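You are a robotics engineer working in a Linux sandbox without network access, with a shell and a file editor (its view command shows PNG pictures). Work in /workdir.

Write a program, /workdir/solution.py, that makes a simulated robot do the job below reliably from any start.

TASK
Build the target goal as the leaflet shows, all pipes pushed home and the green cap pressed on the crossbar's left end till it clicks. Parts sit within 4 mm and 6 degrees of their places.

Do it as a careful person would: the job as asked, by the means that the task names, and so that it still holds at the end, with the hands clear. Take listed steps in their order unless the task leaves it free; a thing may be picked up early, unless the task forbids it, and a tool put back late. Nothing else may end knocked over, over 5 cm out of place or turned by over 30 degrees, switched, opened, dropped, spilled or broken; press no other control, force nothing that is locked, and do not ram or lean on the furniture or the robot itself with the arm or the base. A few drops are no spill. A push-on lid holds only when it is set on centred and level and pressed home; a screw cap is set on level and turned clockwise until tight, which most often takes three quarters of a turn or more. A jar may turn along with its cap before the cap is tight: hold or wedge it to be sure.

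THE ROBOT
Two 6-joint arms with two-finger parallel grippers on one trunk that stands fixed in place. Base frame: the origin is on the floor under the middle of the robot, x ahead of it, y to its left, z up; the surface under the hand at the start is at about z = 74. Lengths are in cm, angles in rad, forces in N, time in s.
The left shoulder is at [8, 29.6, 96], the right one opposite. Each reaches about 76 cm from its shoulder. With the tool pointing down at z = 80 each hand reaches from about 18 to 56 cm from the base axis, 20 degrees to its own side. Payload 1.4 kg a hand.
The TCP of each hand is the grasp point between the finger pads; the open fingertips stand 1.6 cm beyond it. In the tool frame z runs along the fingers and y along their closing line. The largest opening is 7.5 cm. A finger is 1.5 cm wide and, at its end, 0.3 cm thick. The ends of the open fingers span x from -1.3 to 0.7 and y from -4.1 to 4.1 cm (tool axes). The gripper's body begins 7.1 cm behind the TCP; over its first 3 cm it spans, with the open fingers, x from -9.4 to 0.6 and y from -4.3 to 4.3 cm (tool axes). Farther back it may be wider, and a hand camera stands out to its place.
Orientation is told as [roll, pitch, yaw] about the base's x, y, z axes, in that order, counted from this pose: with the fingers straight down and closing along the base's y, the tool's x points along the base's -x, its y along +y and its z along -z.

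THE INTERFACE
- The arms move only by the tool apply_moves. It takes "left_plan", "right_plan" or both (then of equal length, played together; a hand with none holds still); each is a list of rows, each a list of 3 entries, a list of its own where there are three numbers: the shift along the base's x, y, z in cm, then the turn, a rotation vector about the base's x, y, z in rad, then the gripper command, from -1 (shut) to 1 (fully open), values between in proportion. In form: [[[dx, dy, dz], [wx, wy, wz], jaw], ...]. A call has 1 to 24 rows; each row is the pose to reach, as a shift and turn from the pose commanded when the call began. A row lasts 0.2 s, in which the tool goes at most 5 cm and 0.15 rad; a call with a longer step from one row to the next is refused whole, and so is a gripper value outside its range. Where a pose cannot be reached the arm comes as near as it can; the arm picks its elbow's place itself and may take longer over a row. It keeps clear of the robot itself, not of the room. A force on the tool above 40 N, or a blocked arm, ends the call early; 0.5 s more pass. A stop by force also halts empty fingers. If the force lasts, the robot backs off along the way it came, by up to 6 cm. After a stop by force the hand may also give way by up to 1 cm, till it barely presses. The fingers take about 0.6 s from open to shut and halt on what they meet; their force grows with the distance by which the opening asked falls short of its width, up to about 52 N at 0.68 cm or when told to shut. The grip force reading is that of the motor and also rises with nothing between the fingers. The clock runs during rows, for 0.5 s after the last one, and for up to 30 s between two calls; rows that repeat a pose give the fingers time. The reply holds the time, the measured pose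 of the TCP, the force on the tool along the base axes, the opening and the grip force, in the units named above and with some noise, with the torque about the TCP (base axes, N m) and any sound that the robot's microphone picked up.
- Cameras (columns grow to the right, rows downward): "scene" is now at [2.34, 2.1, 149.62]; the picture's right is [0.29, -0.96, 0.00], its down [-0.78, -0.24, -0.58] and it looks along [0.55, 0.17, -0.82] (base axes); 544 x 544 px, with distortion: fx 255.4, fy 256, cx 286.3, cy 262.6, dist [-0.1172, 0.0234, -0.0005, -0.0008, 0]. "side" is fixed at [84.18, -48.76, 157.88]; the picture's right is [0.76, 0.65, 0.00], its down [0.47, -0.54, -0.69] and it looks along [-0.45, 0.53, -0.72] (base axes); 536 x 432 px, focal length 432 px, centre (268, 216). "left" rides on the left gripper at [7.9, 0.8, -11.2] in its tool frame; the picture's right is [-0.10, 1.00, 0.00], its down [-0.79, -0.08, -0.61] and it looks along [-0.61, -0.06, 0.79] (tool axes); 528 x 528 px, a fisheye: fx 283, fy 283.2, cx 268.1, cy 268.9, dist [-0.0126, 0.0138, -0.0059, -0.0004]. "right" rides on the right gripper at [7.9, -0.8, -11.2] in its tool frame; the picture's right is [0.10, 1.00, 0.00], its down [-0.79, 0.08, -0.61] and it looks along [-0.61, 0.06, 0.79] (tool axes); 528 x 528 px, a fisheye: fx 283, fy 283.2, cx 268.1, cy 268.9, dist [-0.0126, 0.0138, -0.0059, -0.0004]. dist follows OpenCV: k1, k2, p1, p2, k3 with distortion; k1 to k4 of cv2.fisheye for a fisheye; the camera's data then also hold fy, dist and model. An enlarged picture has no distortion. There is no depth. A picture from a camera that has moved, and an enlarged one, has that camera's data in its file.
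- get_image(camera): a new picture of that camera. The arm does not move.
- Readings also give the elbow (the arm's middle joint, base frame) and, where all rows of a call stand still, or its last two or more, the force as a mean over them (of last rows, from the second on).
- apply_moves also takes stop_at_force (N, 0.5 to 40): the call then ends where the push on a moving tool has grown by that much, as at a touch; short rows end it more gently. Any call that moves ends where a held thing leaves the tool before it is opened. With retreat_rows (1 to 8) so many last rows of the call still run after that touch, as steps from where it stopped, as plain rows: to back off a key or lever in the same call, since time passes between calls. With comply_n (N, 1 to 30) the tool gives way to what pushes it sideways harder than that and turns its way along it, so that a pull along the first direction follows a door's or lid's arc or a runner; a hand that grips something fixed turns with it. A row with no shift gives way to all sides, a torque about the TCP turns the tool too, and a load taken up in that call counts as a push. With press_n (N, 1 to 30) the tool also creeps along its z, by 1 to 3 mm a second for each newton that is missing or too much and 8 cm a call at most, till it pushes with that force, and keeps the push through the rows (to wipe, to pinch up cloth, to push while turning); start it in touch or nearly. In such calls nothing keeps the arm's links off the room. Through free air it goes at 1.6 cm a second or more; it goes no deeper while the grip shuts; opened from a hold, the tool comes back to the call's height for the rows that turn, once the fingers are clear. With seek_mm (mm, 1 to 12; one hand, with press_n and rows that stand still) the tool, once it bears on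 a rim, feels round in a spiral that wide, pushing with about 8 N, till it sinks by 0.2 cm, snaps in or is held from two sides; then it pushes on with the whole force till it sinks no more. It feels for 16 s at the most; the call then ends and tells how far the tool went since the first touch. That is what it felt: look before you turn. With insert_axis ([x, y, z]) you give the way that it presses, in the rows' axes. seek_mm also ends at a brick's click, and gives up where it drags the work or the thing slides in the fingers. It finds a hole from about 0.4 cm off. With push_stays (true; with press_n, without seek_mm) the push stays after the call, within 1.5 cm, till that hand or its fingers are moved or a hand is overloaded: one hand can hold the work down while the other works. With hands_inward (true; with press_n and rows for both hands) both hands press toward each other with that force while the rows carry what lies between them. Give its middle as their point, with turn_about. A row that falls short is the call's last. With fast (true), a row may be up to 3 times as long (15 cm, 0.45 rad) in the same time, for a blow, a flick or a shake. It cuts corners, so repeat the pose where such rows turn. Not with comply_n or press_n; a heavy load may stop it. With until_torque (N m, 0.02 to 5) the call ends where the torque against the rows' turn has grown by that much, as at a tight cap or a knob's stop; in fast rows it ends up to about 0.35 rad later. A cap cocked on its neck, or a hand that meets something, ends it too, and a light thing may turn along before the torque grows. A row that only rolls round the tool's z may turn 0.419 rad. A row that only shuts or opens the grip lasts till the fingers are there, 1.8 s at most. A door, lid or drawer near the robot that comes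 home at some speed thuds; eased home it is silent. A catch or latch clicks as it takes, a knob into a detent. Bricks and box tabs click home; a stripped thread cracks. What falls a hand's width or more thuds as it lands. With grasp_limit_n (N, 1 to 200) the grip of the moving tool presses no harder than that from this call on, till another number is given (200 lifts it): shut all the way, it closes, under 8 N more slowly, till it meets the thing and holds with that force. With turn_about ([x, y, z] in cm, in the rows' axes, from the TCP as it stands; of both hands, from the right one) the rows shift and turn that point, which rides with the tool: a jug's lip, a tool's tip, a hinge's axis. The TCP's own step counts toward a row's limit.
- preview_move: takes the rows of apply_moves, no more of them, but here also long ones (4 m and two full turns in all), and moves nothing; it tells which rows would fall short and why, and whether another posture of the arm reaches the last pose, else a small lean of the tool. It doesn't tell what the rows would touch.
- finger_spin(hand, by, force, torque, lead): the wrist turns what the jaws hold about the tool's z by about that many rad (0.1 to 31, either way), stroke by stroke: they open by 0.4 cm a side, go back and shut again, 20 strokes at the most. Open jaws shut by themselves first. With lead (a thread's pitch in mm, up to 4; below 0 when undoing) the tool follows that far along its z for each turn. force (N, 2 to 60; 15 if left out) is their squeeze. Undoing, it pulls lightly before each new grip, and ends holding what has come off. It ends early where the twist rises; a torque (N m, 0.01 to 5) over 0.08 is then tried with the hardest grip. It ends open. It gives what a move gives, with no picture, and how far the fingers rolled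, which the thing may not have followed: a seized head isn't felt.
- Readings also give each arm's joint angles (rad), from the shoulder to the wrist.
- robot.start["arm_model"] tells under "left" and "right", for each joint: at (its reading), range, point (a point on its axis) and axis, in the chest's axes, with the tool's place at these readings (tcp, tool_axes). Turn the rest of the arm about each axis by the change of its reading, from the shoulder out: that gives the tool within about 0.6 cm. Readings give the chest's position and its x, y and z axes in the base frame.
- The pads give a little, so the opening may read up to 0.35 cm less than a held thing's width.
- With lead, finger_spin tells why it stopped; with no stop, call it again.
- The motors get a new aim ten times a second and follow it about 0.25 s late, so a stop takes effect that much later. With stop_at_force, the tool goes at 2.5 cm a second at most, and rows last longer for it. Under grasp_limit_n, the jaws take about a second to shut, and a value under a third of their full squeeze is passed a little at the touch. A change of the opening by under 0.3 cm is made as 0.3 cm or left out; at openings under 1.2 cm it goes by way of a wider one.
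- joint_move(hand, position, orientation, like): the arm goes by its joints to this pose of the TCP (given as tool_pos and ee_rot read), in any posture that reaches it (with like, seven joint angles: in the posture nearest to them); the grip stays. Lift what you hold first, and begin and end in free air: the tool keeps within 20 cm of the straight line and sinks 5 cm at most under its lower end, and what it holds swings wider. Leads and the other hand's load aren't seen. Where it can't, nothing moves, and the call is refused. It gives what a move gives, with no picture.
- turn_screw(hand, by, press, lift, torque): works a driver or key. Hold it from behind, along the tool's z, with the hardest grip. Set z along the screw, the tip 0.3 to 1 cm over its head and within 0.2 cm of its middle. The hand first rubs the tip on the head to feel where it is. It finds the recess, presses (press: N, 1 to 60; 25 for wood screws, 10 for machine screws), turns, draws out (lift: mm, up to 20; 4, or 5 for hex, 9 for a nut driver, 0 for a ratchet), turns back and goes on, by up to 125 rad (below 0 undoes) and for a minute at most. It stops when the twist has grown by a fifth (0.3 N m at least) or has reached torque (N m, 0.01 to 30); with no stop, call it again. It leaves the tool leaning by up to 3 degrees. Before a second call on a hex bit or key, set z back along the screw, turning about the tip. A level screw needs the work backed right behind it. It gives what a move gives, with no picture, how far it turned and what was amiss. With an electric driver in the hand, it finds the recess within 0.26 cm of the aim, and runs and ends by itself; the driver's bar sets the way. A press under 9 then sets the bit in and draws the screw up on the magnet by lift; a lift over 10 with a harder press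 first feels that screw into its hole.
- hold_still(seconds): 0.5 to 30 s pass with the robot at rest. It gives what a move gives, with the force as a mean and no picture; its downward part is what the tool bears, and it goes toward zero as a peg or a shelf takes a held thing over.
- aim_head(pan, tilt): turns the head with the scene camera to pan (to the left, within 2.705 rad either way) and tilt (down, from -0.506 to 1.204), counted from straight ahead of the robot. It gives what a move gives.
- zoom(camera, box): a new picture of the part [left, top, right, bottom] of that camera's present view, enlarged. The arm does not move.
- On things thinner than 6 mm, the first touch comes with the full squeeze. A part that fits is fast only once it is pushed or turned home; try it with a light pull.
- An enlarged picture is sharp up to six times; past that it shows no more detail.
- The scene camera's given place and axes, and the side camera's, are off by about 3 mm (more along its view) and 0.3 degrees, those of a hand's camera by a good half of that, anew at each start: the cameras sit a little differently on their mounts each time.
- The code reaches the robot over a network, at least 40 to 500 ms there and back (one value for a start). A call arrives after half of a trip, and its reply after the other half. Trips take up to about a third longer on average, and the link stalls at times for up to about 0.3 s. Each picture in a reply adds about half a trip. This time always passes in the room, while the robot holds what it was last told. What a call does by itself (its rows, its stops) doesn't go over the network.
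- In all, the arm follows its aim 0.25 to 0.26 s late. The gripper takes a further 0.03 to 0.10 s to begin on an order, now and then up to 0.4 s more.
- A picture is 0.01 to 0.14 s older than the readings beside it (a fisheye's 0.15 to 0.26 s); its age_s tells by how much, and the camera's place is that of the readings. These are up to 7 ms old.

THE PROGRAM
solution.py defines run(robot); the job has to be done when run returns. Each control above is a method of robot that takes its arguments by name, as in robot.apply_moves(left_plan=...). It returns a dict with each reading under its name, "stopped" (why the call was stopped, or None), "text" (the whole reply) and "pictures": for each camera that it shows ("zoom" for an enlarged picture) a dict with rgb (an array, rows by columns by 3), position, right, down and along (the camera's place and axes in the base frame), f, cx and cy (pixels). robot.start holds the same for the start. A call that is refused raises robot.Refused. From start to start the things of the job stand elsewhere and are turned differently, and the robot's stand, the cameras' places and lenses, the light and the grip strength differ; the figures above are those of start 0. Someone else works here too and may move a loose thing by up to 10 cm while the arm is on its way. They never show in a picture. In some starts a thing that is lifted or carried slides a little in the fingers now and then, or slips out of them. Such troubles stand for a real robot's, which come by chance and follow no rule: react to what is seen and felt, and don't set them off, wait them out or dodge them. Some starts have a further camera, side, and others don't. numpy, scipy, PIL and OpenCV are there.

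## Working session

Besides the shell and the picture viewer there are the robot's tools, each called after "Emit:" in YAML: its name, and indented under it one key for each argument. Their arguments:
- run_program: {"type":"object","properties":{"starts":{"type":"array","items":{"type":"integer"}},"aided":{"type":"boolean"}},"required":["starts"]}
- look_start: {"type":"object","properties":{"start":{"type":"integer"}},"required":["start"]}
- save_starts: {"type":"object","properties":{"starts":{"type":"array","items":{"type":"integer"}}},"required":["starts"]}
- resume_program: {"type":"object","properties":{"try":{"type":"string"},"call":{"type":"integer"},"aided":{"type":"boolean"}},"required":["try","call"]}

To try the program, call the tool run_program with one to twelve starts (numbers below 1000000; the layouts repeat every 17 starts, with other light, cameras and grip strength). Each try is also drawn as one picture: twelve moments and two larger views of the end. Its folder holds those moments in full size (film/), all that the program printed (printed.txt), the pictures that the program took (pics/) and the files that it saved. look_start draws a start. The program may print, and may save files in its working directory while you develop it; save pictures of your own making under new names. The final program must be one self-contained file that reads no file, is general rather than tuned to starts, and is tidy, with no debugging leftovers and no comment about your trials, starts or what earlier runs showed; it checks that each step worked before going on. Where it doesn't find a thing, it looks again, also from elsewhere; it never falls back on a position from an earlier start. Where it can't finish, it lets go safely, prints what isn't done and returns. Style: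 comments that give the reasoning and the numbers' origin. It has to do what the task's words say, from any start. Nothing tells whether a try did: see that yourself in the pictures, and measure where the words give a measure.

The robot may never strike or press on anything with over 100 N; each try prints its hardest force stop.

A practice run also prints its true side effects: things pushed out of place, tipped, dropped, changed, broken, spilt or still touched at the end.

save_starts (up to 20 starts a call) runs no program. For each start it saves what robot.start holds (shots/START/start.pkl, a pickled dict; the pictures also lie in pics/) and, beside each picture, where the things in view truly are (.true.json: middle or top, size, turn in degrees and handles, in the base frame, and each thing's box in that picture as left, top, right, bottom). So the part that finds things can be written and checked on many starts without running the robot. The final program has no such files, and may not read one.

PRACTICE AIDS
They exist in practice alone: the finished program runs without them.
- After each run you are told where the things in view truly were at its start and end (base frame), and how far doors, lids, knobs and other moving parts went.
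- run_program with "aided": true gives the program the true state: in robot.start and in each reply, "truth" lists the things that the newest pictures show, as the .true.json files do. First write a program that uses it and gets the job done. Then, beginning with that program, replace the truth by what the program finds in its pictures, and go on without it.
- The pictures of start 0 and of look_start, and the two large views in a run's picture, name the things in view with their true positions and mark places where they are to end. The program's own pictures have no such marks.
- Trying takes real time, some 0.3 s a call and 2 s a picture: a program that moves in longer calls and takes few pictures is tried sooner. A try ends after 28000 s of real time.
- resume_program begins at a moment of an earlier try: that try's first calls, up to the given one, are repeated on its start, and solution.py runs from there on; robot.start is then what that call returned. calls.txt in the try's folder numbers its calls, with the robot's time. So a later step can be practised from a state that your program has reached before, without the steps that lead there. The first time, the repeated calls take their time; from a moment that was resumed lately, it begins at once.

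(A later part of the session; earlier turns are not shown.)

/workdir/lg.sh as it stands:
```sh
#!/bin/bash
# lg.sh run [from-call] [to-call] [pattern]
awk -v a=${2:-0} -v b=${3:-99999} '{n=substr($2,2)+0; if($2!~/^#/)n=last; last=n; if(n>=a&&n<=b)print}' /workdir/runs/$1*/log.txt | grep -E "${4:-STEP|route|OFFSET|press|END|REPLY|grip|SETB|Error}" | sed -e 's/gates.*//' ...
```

```bash
cd /workdir; W=260 ./lg.sh 016_start7 95 140 'STEP|route|OFFSET|press|END|REPLY|SETB|LOST'; echo;  W=150 ./lg.sh 016_start15 0 9999 'STEP|route|END|REPLY|SETB|LOST'
```

```text
#100 route long pipe [46.12 22.35 81.02] fit 0.2s
#108 OFFSET [ 0.47 -0.69 5.82] [ 0.51 -0.24 0. ] 
#111 OFFSET [-0.14 0.44 4.09] [ 0.27 0.18 -0. ] 
#114 OFFSET [ 0.08 -0.19 3.11] [-0.06 0.8 0. ] 
#117 OFFSET [ 0.09 -0.16 3.12] [ 0.1 0.59 -0. ] 
#120 OFFSET [0.11 0.16 3.31] [-0.23 -0.14 0. ] 
#122 press 4 F [-1. -2.5 1.7] [-0.09 0.06 2.55] [ 0.12 -0.39 0. ] 2.0
#124 OFFSET [ 0.02 -0.04 2.6 ] [-0.09 -0.62 0. ] 
#125 press 4 F [-0.5 -1.6 3.2] [-0. -0.02 2.57] [-0. -0.56 0. ] 2.0
#126 press 8 F [ 0.8 -1.3 5.4] [0. 0.04 2.4 ] [ 0.52 -0.41 0. ] 2.0
#127 press 12 F [ 1.3 -1.6 7.9] [-0.02 0.26 2.06] [ 1.38 -0.27 0. ] 2.0
#128 press 16 F [ 1.1 -1.3 11.3] [-0.11 0.22 1.4 ] [ 1.46 0.09 -0. ] 2.0
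#129 press 16 F [ 1.5 -1.9 11.2] [-0.08 0.28 0.57] [ 1.52 0.19 -0. ] 2.0
#130 press 16 F [ 0.7 -1.5 11.6] [-0.09 0.26 -0.37] [ 1.41 0.32 -0. ] 2.0
#131 press 16 F [ 0.8 -1.5 14.4] [-0.07 0.28 -0.55] [ 1.44 0.27 -0. ] 2.0
#132 REPLY ['right hand out of reach, approached as far as the arm can: row 1 (row 1: the arm would meet the other arm; short by 0.6 cm and 0.017 rad)'] None
#132 SETBACK the arm fell short
#139 press 4 F [ 0.4 -0.6 1.7] [-0.02 0.11 -0.08] [ 1.04 0.11 -0. ] 2.0
#140 press 8 F [-0.6 -2.5 5.3] [-0.15 0.16 -0.33] [ 1.35 0.51 -0. ] 2.0

#24 STEP 6 long pipe
#25 LOST yellow target [ 34.07 -36.66 78. ]
#25 LOST orange target [ 24.03 -36.57 78.23]
#30 route long pipe [25.62 16.85 76.6 ] pick left at[-0.1 0. 8.3] z[ 1. 0. -0.3] x[-0.3 0. -1. ] w2.1 0.3s
#41 route long pipe [25.69 16.81 81.04] fit 0.2s
#77 END [-0.02 -0.05 0.04] [-0.09 0.12 0. ]
#78 STEP 7 long pipe
#79 route long pipe [25.57 22.37 76.59] pick left at[-0.1 0. 8.3] z[ 1. 0. -0.3] x[-0.3 0. -1. ] w2.1 0.3s
#91 route long pipe [25.57 22.34 80.9 ] fit 0.2s
#128 END [ 0.04 -0.08 -0.13] [-0.53 0.01 0. ]
#129 STEP 10 tee
#130 route tee [ 28.55 -28.09 76.94] pick right at[-0. -0.2 3.8] z[ 0. 0.5 -0.9] x[-0. -0.9 -0.5] w2.9 0.5s
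#141 route tee [ 28.45 -28.02 81.42] fit 0.5s
#174 END [-0.01 -0.03 -0.02] [ 0.06 -0.23 0.06]
#175 STEP 11 tee
#176 route tee [ 21.08 -27.99 76.94] pick right at[-0.2 0. 3.8] z[-0.3 0. -1. ] x[-1. 0. 0.3] w4.4 0.5s
#185 route tee [ 21.26 -27.94 81.34] put 0.4s
#191 route tee [29.15 -4.69 76.5 ] pick right at[-0. -0.2 3.8] z[ 0. 0.3 -1. ] x[-0. -1. -0.3] w2.9 0.5s
#200 route tee [29.1 -4.54 80.67] fit 0.4s
#230 END [-0.02 0.09 -0. ] [-0.07 0.05 -0.17]
#231 STEP 12 crossbar
#232 LOST yellow target [ 34.13 -36.44 78.08]
#239 route crossbar [34.14 27.99 76.62] pick left at[-0.1 0. 17.2] z[-0.9 0. -0.5] x[-0.5 0. 0.9] w2.1 0.4s
#249 route crossbar [33.88 28.05 80.92] pass at[-0. 0. 23.2] z[-1. 0. -0.] x[-0. 0. 1.] w2.1 0.1s
#262 route crossbar [ 31.74 -6.69 107.65] fit 0.1s
#379 SETBACK the crossbar does not go in
#381 LOST yellow target [ 34.13 -36.43 78.15]
#384 REPLY ['heard: thud'] None
#388 LOST frame [42.84 -3.66 76.68]
#388 LOST green cap [ 56.47 -32.44 74.77]
#388 route crossbar [ 24.36 -32.94 137.76] pass at[ 0.1 0. 16.8] z[0.9 0. 0.5] x[ 0.5 0. -0.9] w2.1 1.2s
#396 REPLY ['the left forearm leant on something, up to 12 N'] None
#398 REPLY ['the left forearm leant on something, up to 4 N'] None
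#399 SETBACK a straight move is out of reach
#408 route crossbar [ 24.4 -33.1 136.97] pass at[ 0.1 0. 16.8] z[0.9 0. 0.5] x[ 0.5 0. -0.9] w2.1 1.1s
#429 route crossbar [ 33.39 0.51 111.96] pass at[-0.7 0. 32.5] z[ 1. 0. -0.3] x[-0.3 0. -1. ] w2.8 0.2s
#449 route crossbar [31.81 -8.36 90.79] fit 0.1s
#473 SETBACK the crossbar cannot be made out at its place
```

```bash
cd /workdir && ls && wc -l src/* && cat src/80_job.py
```

```text
build.sh
dev.py
devtail.py
dimfit.py
ed.py
exp
lg.sh
mont.py
pics
plot.py
replay.py
resume.txt
runs
shots
solution.py
src
start0
tmp
   227 src/10_geometry.py
   187 src/20_parts.py
   152 src/30_belief.py
   390 src/40_vision.py
    84 src/45_kinematics.py
   206 src/50_arm.py
   204 src/60_room.py
   287 src/70_plan.py
   423 src/80_job.py
  2160 total
# ======================================================================================
# Handling the parts.
# ======================================================================================

TRIES = 4                    # for each step
FIRM, LIGHT = 32, 4          # N for push fits (they take up to about 25) and for loose ones


class Seat:
    """Where a part belongs. It goes in along its own -z and takes `force` N to go home.

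    `mouths` lists for each opening or pipe end that it meets: the host, the point of the host,
    and the point of the part that arrives there when `depth` cm are still to go. `play` is how
    far off it may arrive. `gates` lists all the heights at which the part has to be lined up."""

    def __init__(self, frame, mouths, depth, force, play, axes=np.eye(3), gates=None, hands=("left", "right")):
        self.frame, self.axes, self.hands = frame, axes, hands
        self.depth, self.force, self.play = depth, force, play
        self.hosts, self.points, tips = zip(*mouths)
        self.tips, self.gates = np.array(tips, float), gates or [depth]

    @property
    def mouths(self):
        return np.array([apply(host.pose, point) for host, point in zip(self.hosts, self.points)])

    @property
    def pose(self):
        R, mouths = self.frame.pose[:3, :3] @ self.axes, self.mouths
        R = rot(swing(R @ (self.tips[-1] - self.tips[0]), mouths[-1] - mouths[0])) @ R
        return pose(mouths.mean(axis=0), R) @ shift(-self.tips.mean(axis=0) - self.depth * Z)

    @property
    def lift(self):
        return self.pose[:3, 2] * (self.gates[0] + 2.5)

    def offset(self, part):
        """The part's shift and turn from its place, in the seat's axes."""
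        T = inv(self.pose) @ part.pose
        return T[:3, 3], swing(Z, T[:3, 2]) if part.round else rotvec(T[:3, :3])

    def height(self, part):
        return self.offset(part)[0][2]

    def engages(self, part):
        """Whether the part is past the first mouth."""
        place, tilt = self.offset(part)
        return part.known and -1 < place[2] < self.gates[0] - 0.2 and norm(place[:2]) < 2 and norm(tilt) < 0.2

    def in_line(self, part, height, aside=(0, 0)):
        """The part's pose when it is lined up and has this far to go."""
        goal = self.pose @ shift((*aside, height))
        if part.round:
            goal[:3, :3] = rot(swing(part.pose[:3, 2], goal[:3, 2])) @ part.pose[:3, :3]
        return goal


class Worker(Planner):
    def review(self, view):
        """Checks in a view from the head that things are where they were."""
        for part, result in self.orient(view, self.known).items():
            if result.share <= FITS and part.parent is None and self.in_sight(view, part) > 0.6:
                if overall(self.refit([view], [part], part.unsettle).values()).share <= FITS:
                    part.lose()

    def survey(self):
        """Looks over the whole table with the head's camera for whatever is missing."""
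        for arm in self.arms:
            self.park(arm, high=True)
        tiles = [self.snap("scene", [(45, y, TRAY)], 35) for y in (38, 0, -38)]
        for view in tiles:
            self.review(view)
        if not self.leaflet.known:       # its drawings could be taken for parts
            self.search(self.leaflet, [self.snap("scene")], 0.5)
        self.search_all(self.pieces, tiles)

    def overlook(self, arm, point, avoid):
        """Looks at a stretch of the table from a hand, which also teaches the arm's errors."""
        posture = self.viewpoint(arm, point, avoid, lowest=89)
        if posture is not None:
            self.travel(arm, posture)
            self.orient(self.snap(arm.name), self.known)
            if not all(part.known for part in self.pieces):
                distance = norm(point - arm.camera.pose[:3, 3])
                self.search_all(self.pieces, [self.snap(arm.name, [point], 0.48 * distance)])

    def find(self, parts):
        """Makes sure that these parts are known: looks from the head, then from the hands."""
        if not all(part.known for part in self.pieces):
            self.survey()
        spots = [np.array([x, y, TRAY]) for x in (30, 55) for y in (48, 24, 1, -1, -24, -48)]
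        for part in parts:
            last = part.centre
            for spot in sorted(spots, key=lambda spot: norm(spot - last)):
                if not part.known:
                    arm = self.left if spot[1] > 0 else self.right
                    self.park(self.other(arm))
                    self.overlook(arm, spot, spot - self.scene.pose[:3, 3])
            if not part.known:
                raise Setback(f"the {part.name} is nowhere to be seen")

    def check_grip(self, arm):
        """Measures how a part sits in the fingers, between which it may have slid or swung."""
        if not arm.holds():
            raise Setback(f"the {arm.part.name} has slipped out")
        arm.part.unsettle(0.5)
        self.locate([self.snap(arm.name)], arm.part)

    def measure(self, part, cameras):
        """Looks at the whole of a part, and returns its Fit."""
        part.unsettle(0.5)
        return self.locate([self.snap(name, apply(part.pose, part.skin), 3.5) for name in cameras], part)

    def reach(self, arm, part, grasp):
        """Brings the open fingers around a part."""
        arm.jaw = min(grasp.width + FINGER_ROOM, FULL_OPENING)
        self.travel(arm, arm.posture_for(backed(part.pose @ grasp.tool)))
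        for attempt in range(5):
            if self.measure(part, [arm.name]).share < ABSENT and not (attempt or part.parent):
                part.lose()
                raise Setback(f"the {part.name} is not where it was")
            tool = part.pose @ grasp.tool
            if part.parent is None:          # keep the fingertips off the table
                lowest = apply(tool, fingers_skin(round(arm.jaw, 1)))[:, 2].min()
                tool = shift(Z * max(self.floor(part) + 0.25 - lowest, 0)) @ tool
            distance, angle = gap(arm.hand.pose, tool)
            if distance < 0.12 + 0.06 * attempt and angle < 2 * DEG:
                return
            if not attempt and gap(arm.hand.pose, backed(tool))[0] > 0.5:
                self.glide(arm, backed(tool))
            self.glide(arm, tool, 1.0)
        if gap(arm.hand.pose, tool)[0] > 0.8:
            raise Setback(f"something keeps the fingers from the {part.name}")

    def close(self, arm, part, grasp):
        self.grip(arm, 0, part.kind.squeeze)
        arm.width, arm.anchor = grasp.width, arm.motors
        if not arm.holds():
            raise Setback(f"the fingers missed the {part.name}")
        part.attach(arm.hand)
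        part.holder, arm.part = arm, part
        # The closing fingers centre the part and square it up between their pads.
        part.loosen((0.05, 0.3, 0.05), np.array([2, 0.7, 2]) * DEG, arm.hand.pose)
        marks = apply(grasp.tool, [(0, 0, 0), (3, 0, 0), (0, 0, 3)])
        part.pin(marks * Z if part.round else marks, arm.hand, Y, 0, 0.06)
        part.as_grasped = part.value

    def let_go(self, arm):
        """Opens the fingers and draws the hand back."""
        part, arm.part = arm.part, None
        if part and part.holder is arm:
            part.holder = None
            part.attach(self.frame if part.fitted else None)
        self.grip(arm, arm.opening + FINGER_ROOM)
        self.glide(arm, backed(arm.hand.pose))

    def pick(self, part, arm, grasp, twin):
        self.park(self.other(arm))
        part.relabel(twin)
        self.reach(arm, part, grasp)
        self.close(arm, part, grasp)
        self.glide(arm, shift(self.lift(part)) @ arm.hand.pose, 0.8)
        self.check_grip(arm)

    def hand_over(self, part, posture, grasp, twin):
        giver, taker = part.holder, self.other(part.holder)
        self.park(taker)
        self.travel(giver, posture)
        part.relabel(twin)
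        self.reach(taker, part, grasp)
        self.close(taker, part, grasp)
        self.let_go(giver)
        self.check_grip(taker)
        self.park(giver)

    def put(self, part, spot):
        arm = part.holder
        self.travel(arm, arm.posture_for(shift(3 * Z) @ spot @ inv(part.value)))
        self.check_grip(arm)
        self.glide(arm, spot @ inv(part.value), 0.5)
        self.let_go(arm)

    def bring(self, part, seat):
        """Gets a part into a hand that can fit it."""
        for _ in range(8):
            action, *details = self.route(part, seat)
            if action == "fit":
                return part.relabel(inv(details[0]))
            {"pick": self.pick, "pass": self.hand_over, "put": self.put}[action](part, *details)
        raise Setback(f"no grasp of the {part.name} suits its place")

    def steer(self, part, goal, lever, slant):
        """Makes a small move of a held part. Each joint that moves adds its scatter, so only
        those are used that are worth it. A turn counts like the shift that it gives at `lever`;
        an error along the goal's z counts less, and `slant` skews that direction."""
        arm, T = part.holder, part.pose
        weights = np.diag([1, 1, 0.3, lever, lever, 0.5 if part.round else lever])
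        weights[:2, 2] = -slant
        weights = weights @ np.kron(np.eye(2), goal[:3, :3].T)
        J = weights @ arm.twists(arm.q, T[:3, 3])
        miss = weights @ np.r_[goal[:3, 3] - T[:3, 3], rotvec(goal[:3, :3] @ T[:3, :3].T)]
        options = []
        for used in itertools.product((0, 1), repeat=6):
            K = J * used
            step = np.linalg.solve(K.T @ K + 0.3 * np.eye(6), K.T @ miss)
            options.append((np.sum((miss - K @ step) ** 2) + np.sum((K * SCATTER) ** 2) / 2, tuple(step)))
        step = np.array(min(options[1:])[1])
        self.follow(arm, np.linspace(arm.q, arm.q + step, int(norm(step * LEVERS) / 0.4) + 2)[1:])

    def watch(self, part, seat, cameras):
        """Looks at a held part and the mouths of its seat; tells whether both were made out."""
        goal = [other for other in self.known if other.fitted]
        for other in goal[1:]:
            other.unsettle(0.3)
        views = [self.snap(name, mouth + np.outer((-2, 4), seat.pose[:3, 2]), 2.5)
                 for name, mouth in itertools.product(cameras, seat.mouths)]
        seen = [other for view in views for other, result in self.orient(view, goal).items() if result.share > FITS]
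        result = overall(self.refit(views, [part], part.unsettle).values())
        return result.points and result.share > FITS and any(host in seen for host in seat.hosts)

    def post_helper(self, part, seat):
        """Sends the other hand to watch the seat; returns the names of the cameras to use."""
        arm, helper = part.holder, self.other(part.holder)
        mouth = min(seat.mouths, key=lambda at: norm(at - part.pose[:3, 3]) + 0.1 * norm(at - helper.base))
        lowest = arm.bodies(arm.posture_for(seat.in_line(part, 0) @ inv(part.value)))
        posture = None if helper.part else self.viewpoint(helper, mouth, mouth - arm.camera.pose[:3, 3], lowest)
        if posture is None:
            return [arm.name, "scene"]
        self.travel(helper, posture)
        self.orient(self.snap(helper.name), self.known)
        return [arm.name, helper.name]

    def enter(self, part, seat, gate, cameras):
        """Lines a held part up just short of a mouth and puts it in."""
        arm = part.holder
        lever = max(4.0, norm(seat.tips, axis=1).max())
        for attempt in range(16):
            if not self.watch(part, seat, cameras):
                part.place(part.as_grasped, arm.hand)
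                part.unsettle(2)
                if not self.watch(part, seat, cameras):
                    raise Setback(f"the {part.name} cannot be made out at its place")
            place, tilt = seat.offset(part)
            height = place[2] - gate
            if height < -0.2 and norm(place[:2]) < 0.3:
                return
            # The surest way in is an arc of the shoulder alone, aimed through the mouth.
            arc = arm.twists(arm.q, part.pose[:3, 3])[:3, 1] @ seat.pose[:3, :3]
            slant = arc[:2] / arc[2] if norm(arc[:2]) < 0.8 * abs(arc[2]) else np.zeros(2)
            misses = (place + np.cross(tilt, seat.tips))[:, :2] - slant * height
            ready = height < 0.8 and max(norm(misses, axis=1).max() / seat.play, norm(tilt) / (2 * DEG)) < 1 + attempt / 8
            aim = -0.6 if ready else max(0.35, height / 3)
            self.steer(part, seat.in_line(part, gate + aim, slant * aim), lever, slant)
            if ready and seat.height(part) - gate > -0.4:
                self.press(part, seat, 4)
        raise Setback(f"the {part.name} does not go in")

    def press(self, part, seat, force):
        """Leans on a held part with a force along its seat, and keeps it in line."""
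        arm = part.holder
        q = arm.posture_for(seat.in_line(part, seat.height(part)) @ inv(part.value))
        push, at = -force * seat.pose[:3, 2], part.pose[:3, 3]
        commands = {arm: arm.aim(arm.motors_for(q, arm.slack)) + arm.strain(q, push, at)}
        if backer := seat.hosts[0].holder:
            commands[backer] = backer.aim(backer.anchor) + backer.strain(backer.q, -push, at)
        self.send({a: [*np.linspace(a.command, goal, 4)[1:], goal, goal] for a, goal in commands.items()})

    def slide(self, part, seat, until):
        """Moves a loosely fitting part on along its seat, a short way at a time."""
        for _ in range(14):
            goal = max(seat.height(part) - 3, until)
            self.glide(part.holder, seat.in_line(part, goal) @ inv(part.value), 0.6)
            if goal == until or seat.height(part) > goal + 1:
                return

    def push_home(self, part, seat, least):
        """Raises the push whenever the part stops, till it stands at its full depth under well
        more than it took to move it, and eases off again."""
        force = moved_at = 4
        for _ in range(30):
            before = seat.height(part)
            self.press(part, seat, force)
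            # The links bend by about 0.3 mm for each N, which the readings take for depth.
            to_go = seat.height(part) + 0.03 * force
            if before - seat.height(part) > 0.5 and before > -0.3:
                moved_at = force
            elif force >= seat.force or to_go < 0.3 and force >= max(moved_at + 8, least):
                break
            else:
                force += 4
        self.press(part, seat, force / 4)
        self.press(part, seat, 0)

    def take_hold(self, part, arms, away):
        """Grips a part that is on the goal, ready to push it against the direction `away`."""
        obstacles = self.obstacles(skip=[part])
        _, twin, arm, grasp = min(((*self.stance(arm, part, grasp, part.pose, 0.5 * away, obstacles, push=FIRM), arm, grasp)
                                   for arm in arms for grasp in self.useful_grasps(part)), key=first)
        if twin is None:
            raise Setback(f"no hand can hold the {part.name}")
        self.park(self.other(arm))
        grasp = grasp._replace(tool=twin @ grasp.tool)
        self.reach(arm, part, grasp)
        self.close(arm, part, grasp)

    def inspect(self, part, seat, cameras):
        """Checks that a part that has been let go sits in its place, well within 4 mm and 6 degrees."""
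        part.loosen(0.1, 1 * DEG)
        if self.measure(part, cameras).share < ABSENT:
            part.lose()
            raise Setback(f"the {part.name} is not where it was put")
        place, tilt = seat.offset(part)
        if place[2] > 0.25 or norm(place[:2]) > 0.45 or norm(tilt) > 5 * DEG:
            raise Setback(f"the {part.name} is not home")

    def install(self, part, seat):
        """Takes a part from wherever it is, perhaps half way in, all the way home."""
        axis, host = seat.pose[:3, 2], seat.hosts[0]
        if not seat.engages(part):
            self.bring(part, seat)
        elif not part.holder:
            self.take_hold(part, [arm for arm in self.arms if arm.name in seat.hands], axis)
        arm = part.holder
        # The crossbar slides freely in the tees, so the other hand holds it against the cap.
        if host.name == "crossbar" and not host.holder:
            self.take_hold(host, [self.other(arm)], -axis)
        if not seat.engages(part):
            if not host.holder:
                self.park(self.other(arm))
            self.travel(arm, arm.posture_for(shift(seat.lift) @ seat.pose @ inv(part.value)))
        for other in self.known:
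            if other.parent is self.frame:
                other.unsettle()
        self.check_grip(arm)
        for gate, next_stop in zip(seat.gates, [gate + 2 for gate in seat.gates[1:]] + [0]):
            cameras = self.post_helper(part, seat)
            if seat.height(part) > gate - 0.2:
                self.enter(part, seat, gate, cameras)
            if seat.force < FIRM:
                self.slide(part, seat, min(next_stop, seat.height(part)))
        self.push_home(part, seat, FIRM if host.holder or self.setbacks else 0)
        arm.hand.loosen(0.1, 0.3 * DEG)
        self.measure(part, cameras)
        if seat.height(part) > 0.5:
            raise Setback(f"the {part.name} does not go home")
        self.let_go(arm)
        self.inspect(part, seat, cameras)
        part.fitted = True
        part.attach(self.frame)
        if host.holder:
            self.let_go(host.holder)

    def recover(self, seat):
        """After a setback: notes what has slipped out, and gets the hands free."""
        for arm in self.arms:
            if arm.adrift:
                self.resync(arm)
            part = arm.part
            if part and part.holder is arm and not part.fitted:
                self.grip(arm, 0, part.kind.squeeze)
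                if arm.holds():
                    if not seat.engages(part) and norm(seat.offset(part)[0] - seat.gates[0] * Z) < 2:
                        self.glide(arm, shift(2.5 * seat.pose[:3, 2]) @ arm.hand.pose)
                    continue
                part.lose()
                part.hints.append(seat.pose)
            if arm.jaw == 0:
                self.let_go(arm)

    def complete(self, name, seat):
        """Carries out one step, trying again after each setback."""
        like = [part for part in self.parts if part.name == name and not part.fitted]
        for self.setbacks in range(TRIES):
            try:
                if self.setbacks:
                    self.recover(seat)
                self.review(self.snap("scene", [part.centre for part in self.pieces], 10))
                self.find([self.frame] + like)
                return self.install(min(like, key=lambda p: (not p.holder, norm(p.centre - seat.mouths[0]))), seat)
            except (Setback, self.robot.Refused):
                if self.setbacks == TRIES - 1:
                    raise

    def prepare(self):
        """Finds all parts, and lets each hand see them from two sides."""
        self.read(self.robot.aim_head(pan=0.0, tilt=1.0))
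        self.snap("scene")
        self.find(self.pieces)
        for arm in self.arms:
            self.orient(self.snap(arm.name), self.known)
            for aside, avoid in ((0, X), (27, Y)):
                self.overlook(arm, self.frame.centre + arm.side * aside * Y + 3 * Z, avoid)
            self.park(arm)
        self.find(self.pieces)

    def steps(self):
        """The leaflet's steps in order: yields a part's name and its seat."""
        frame, origin = self.frame, np.zeros(3)

        def fitted(name):
            return sorted((p for p in self.parts if p.name == name and p.fitted), key=lambda p: -p.centre[1])

        def sockets(name, x):
            for y in (HALF_WIDTH, -HALF_WIDTH):
                yield name, Seat(frame, [(frame, (x, y, SOCKET_TOP), origin)], SOCKET_TOP - SOCKET_FLOOR, FIRM, 0.08)

        def posts(name, host, length, depth, force, play):
            for pipe in fitted(host):
                yield name, Seat(frame, [(pipe, length * Z, origin)], depth, force, play)

        yield from sockets("short pipe", HALF_DEPTH)
        tops = [(pipe, SHORT * Z, y * Y) for pipe, y in zip(fitted("short pipe"), (HALF_WIDTH, -HALF_WIDTH))]
        yield "net", Seat(frame, tops, SOCKET_FLOOR + SHORT - SOCKET_TOP, LIGHT, 0.12)
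        yield from posts("black cap", "short pipe", SHORT, CAP_DEPTH, FIRM, 0.08)
        # The tall target goes in last, as it would be in the way of the hand.
        for colour, y in (("yellow", SLOT_PITCH), ("orange", -SLOT_PITCH), ("blue", 0)):
            yield colour + " target", Seat(frame, [(frame, (SLOT_X, y, SLOT_TOP), origin)], SLOT_TOP - PLATE, 8, 0.06)
        yield from sockets("long pipe", -HALF_DEPTH)
        yield from posts("pad", "long pipe", LONG, SOCKET_FLOOR + LONG - SOCKET_TOP, LIGHT, 0.12)
        yield from posts("tee", "long pipe", LONG, TEE_DEPTH, FIRM, 0.08)
        barrels = [(tee, (0, -TEE_HALF, TEE_AXIS), z * Z) for tee, z in zip(fitted("tee"), (0, 2 * HALF_WIDTH))]
        last = BAR_SHAFT - 2 * HALF_WIDTH
        yield "crossbar", Seat(frame, barrels, last, LIGHT, 0.12, rot(X * np.pi / 2), [BAR_SHAFT, last], ["right"])
        yield "green cap", Seat(frame, [(fitted("crossbar")[0], origin, origin)], CAP_DEPTH, FIRM, 0.08, rot(-X * np.pi / 2), hands=["left"])
```

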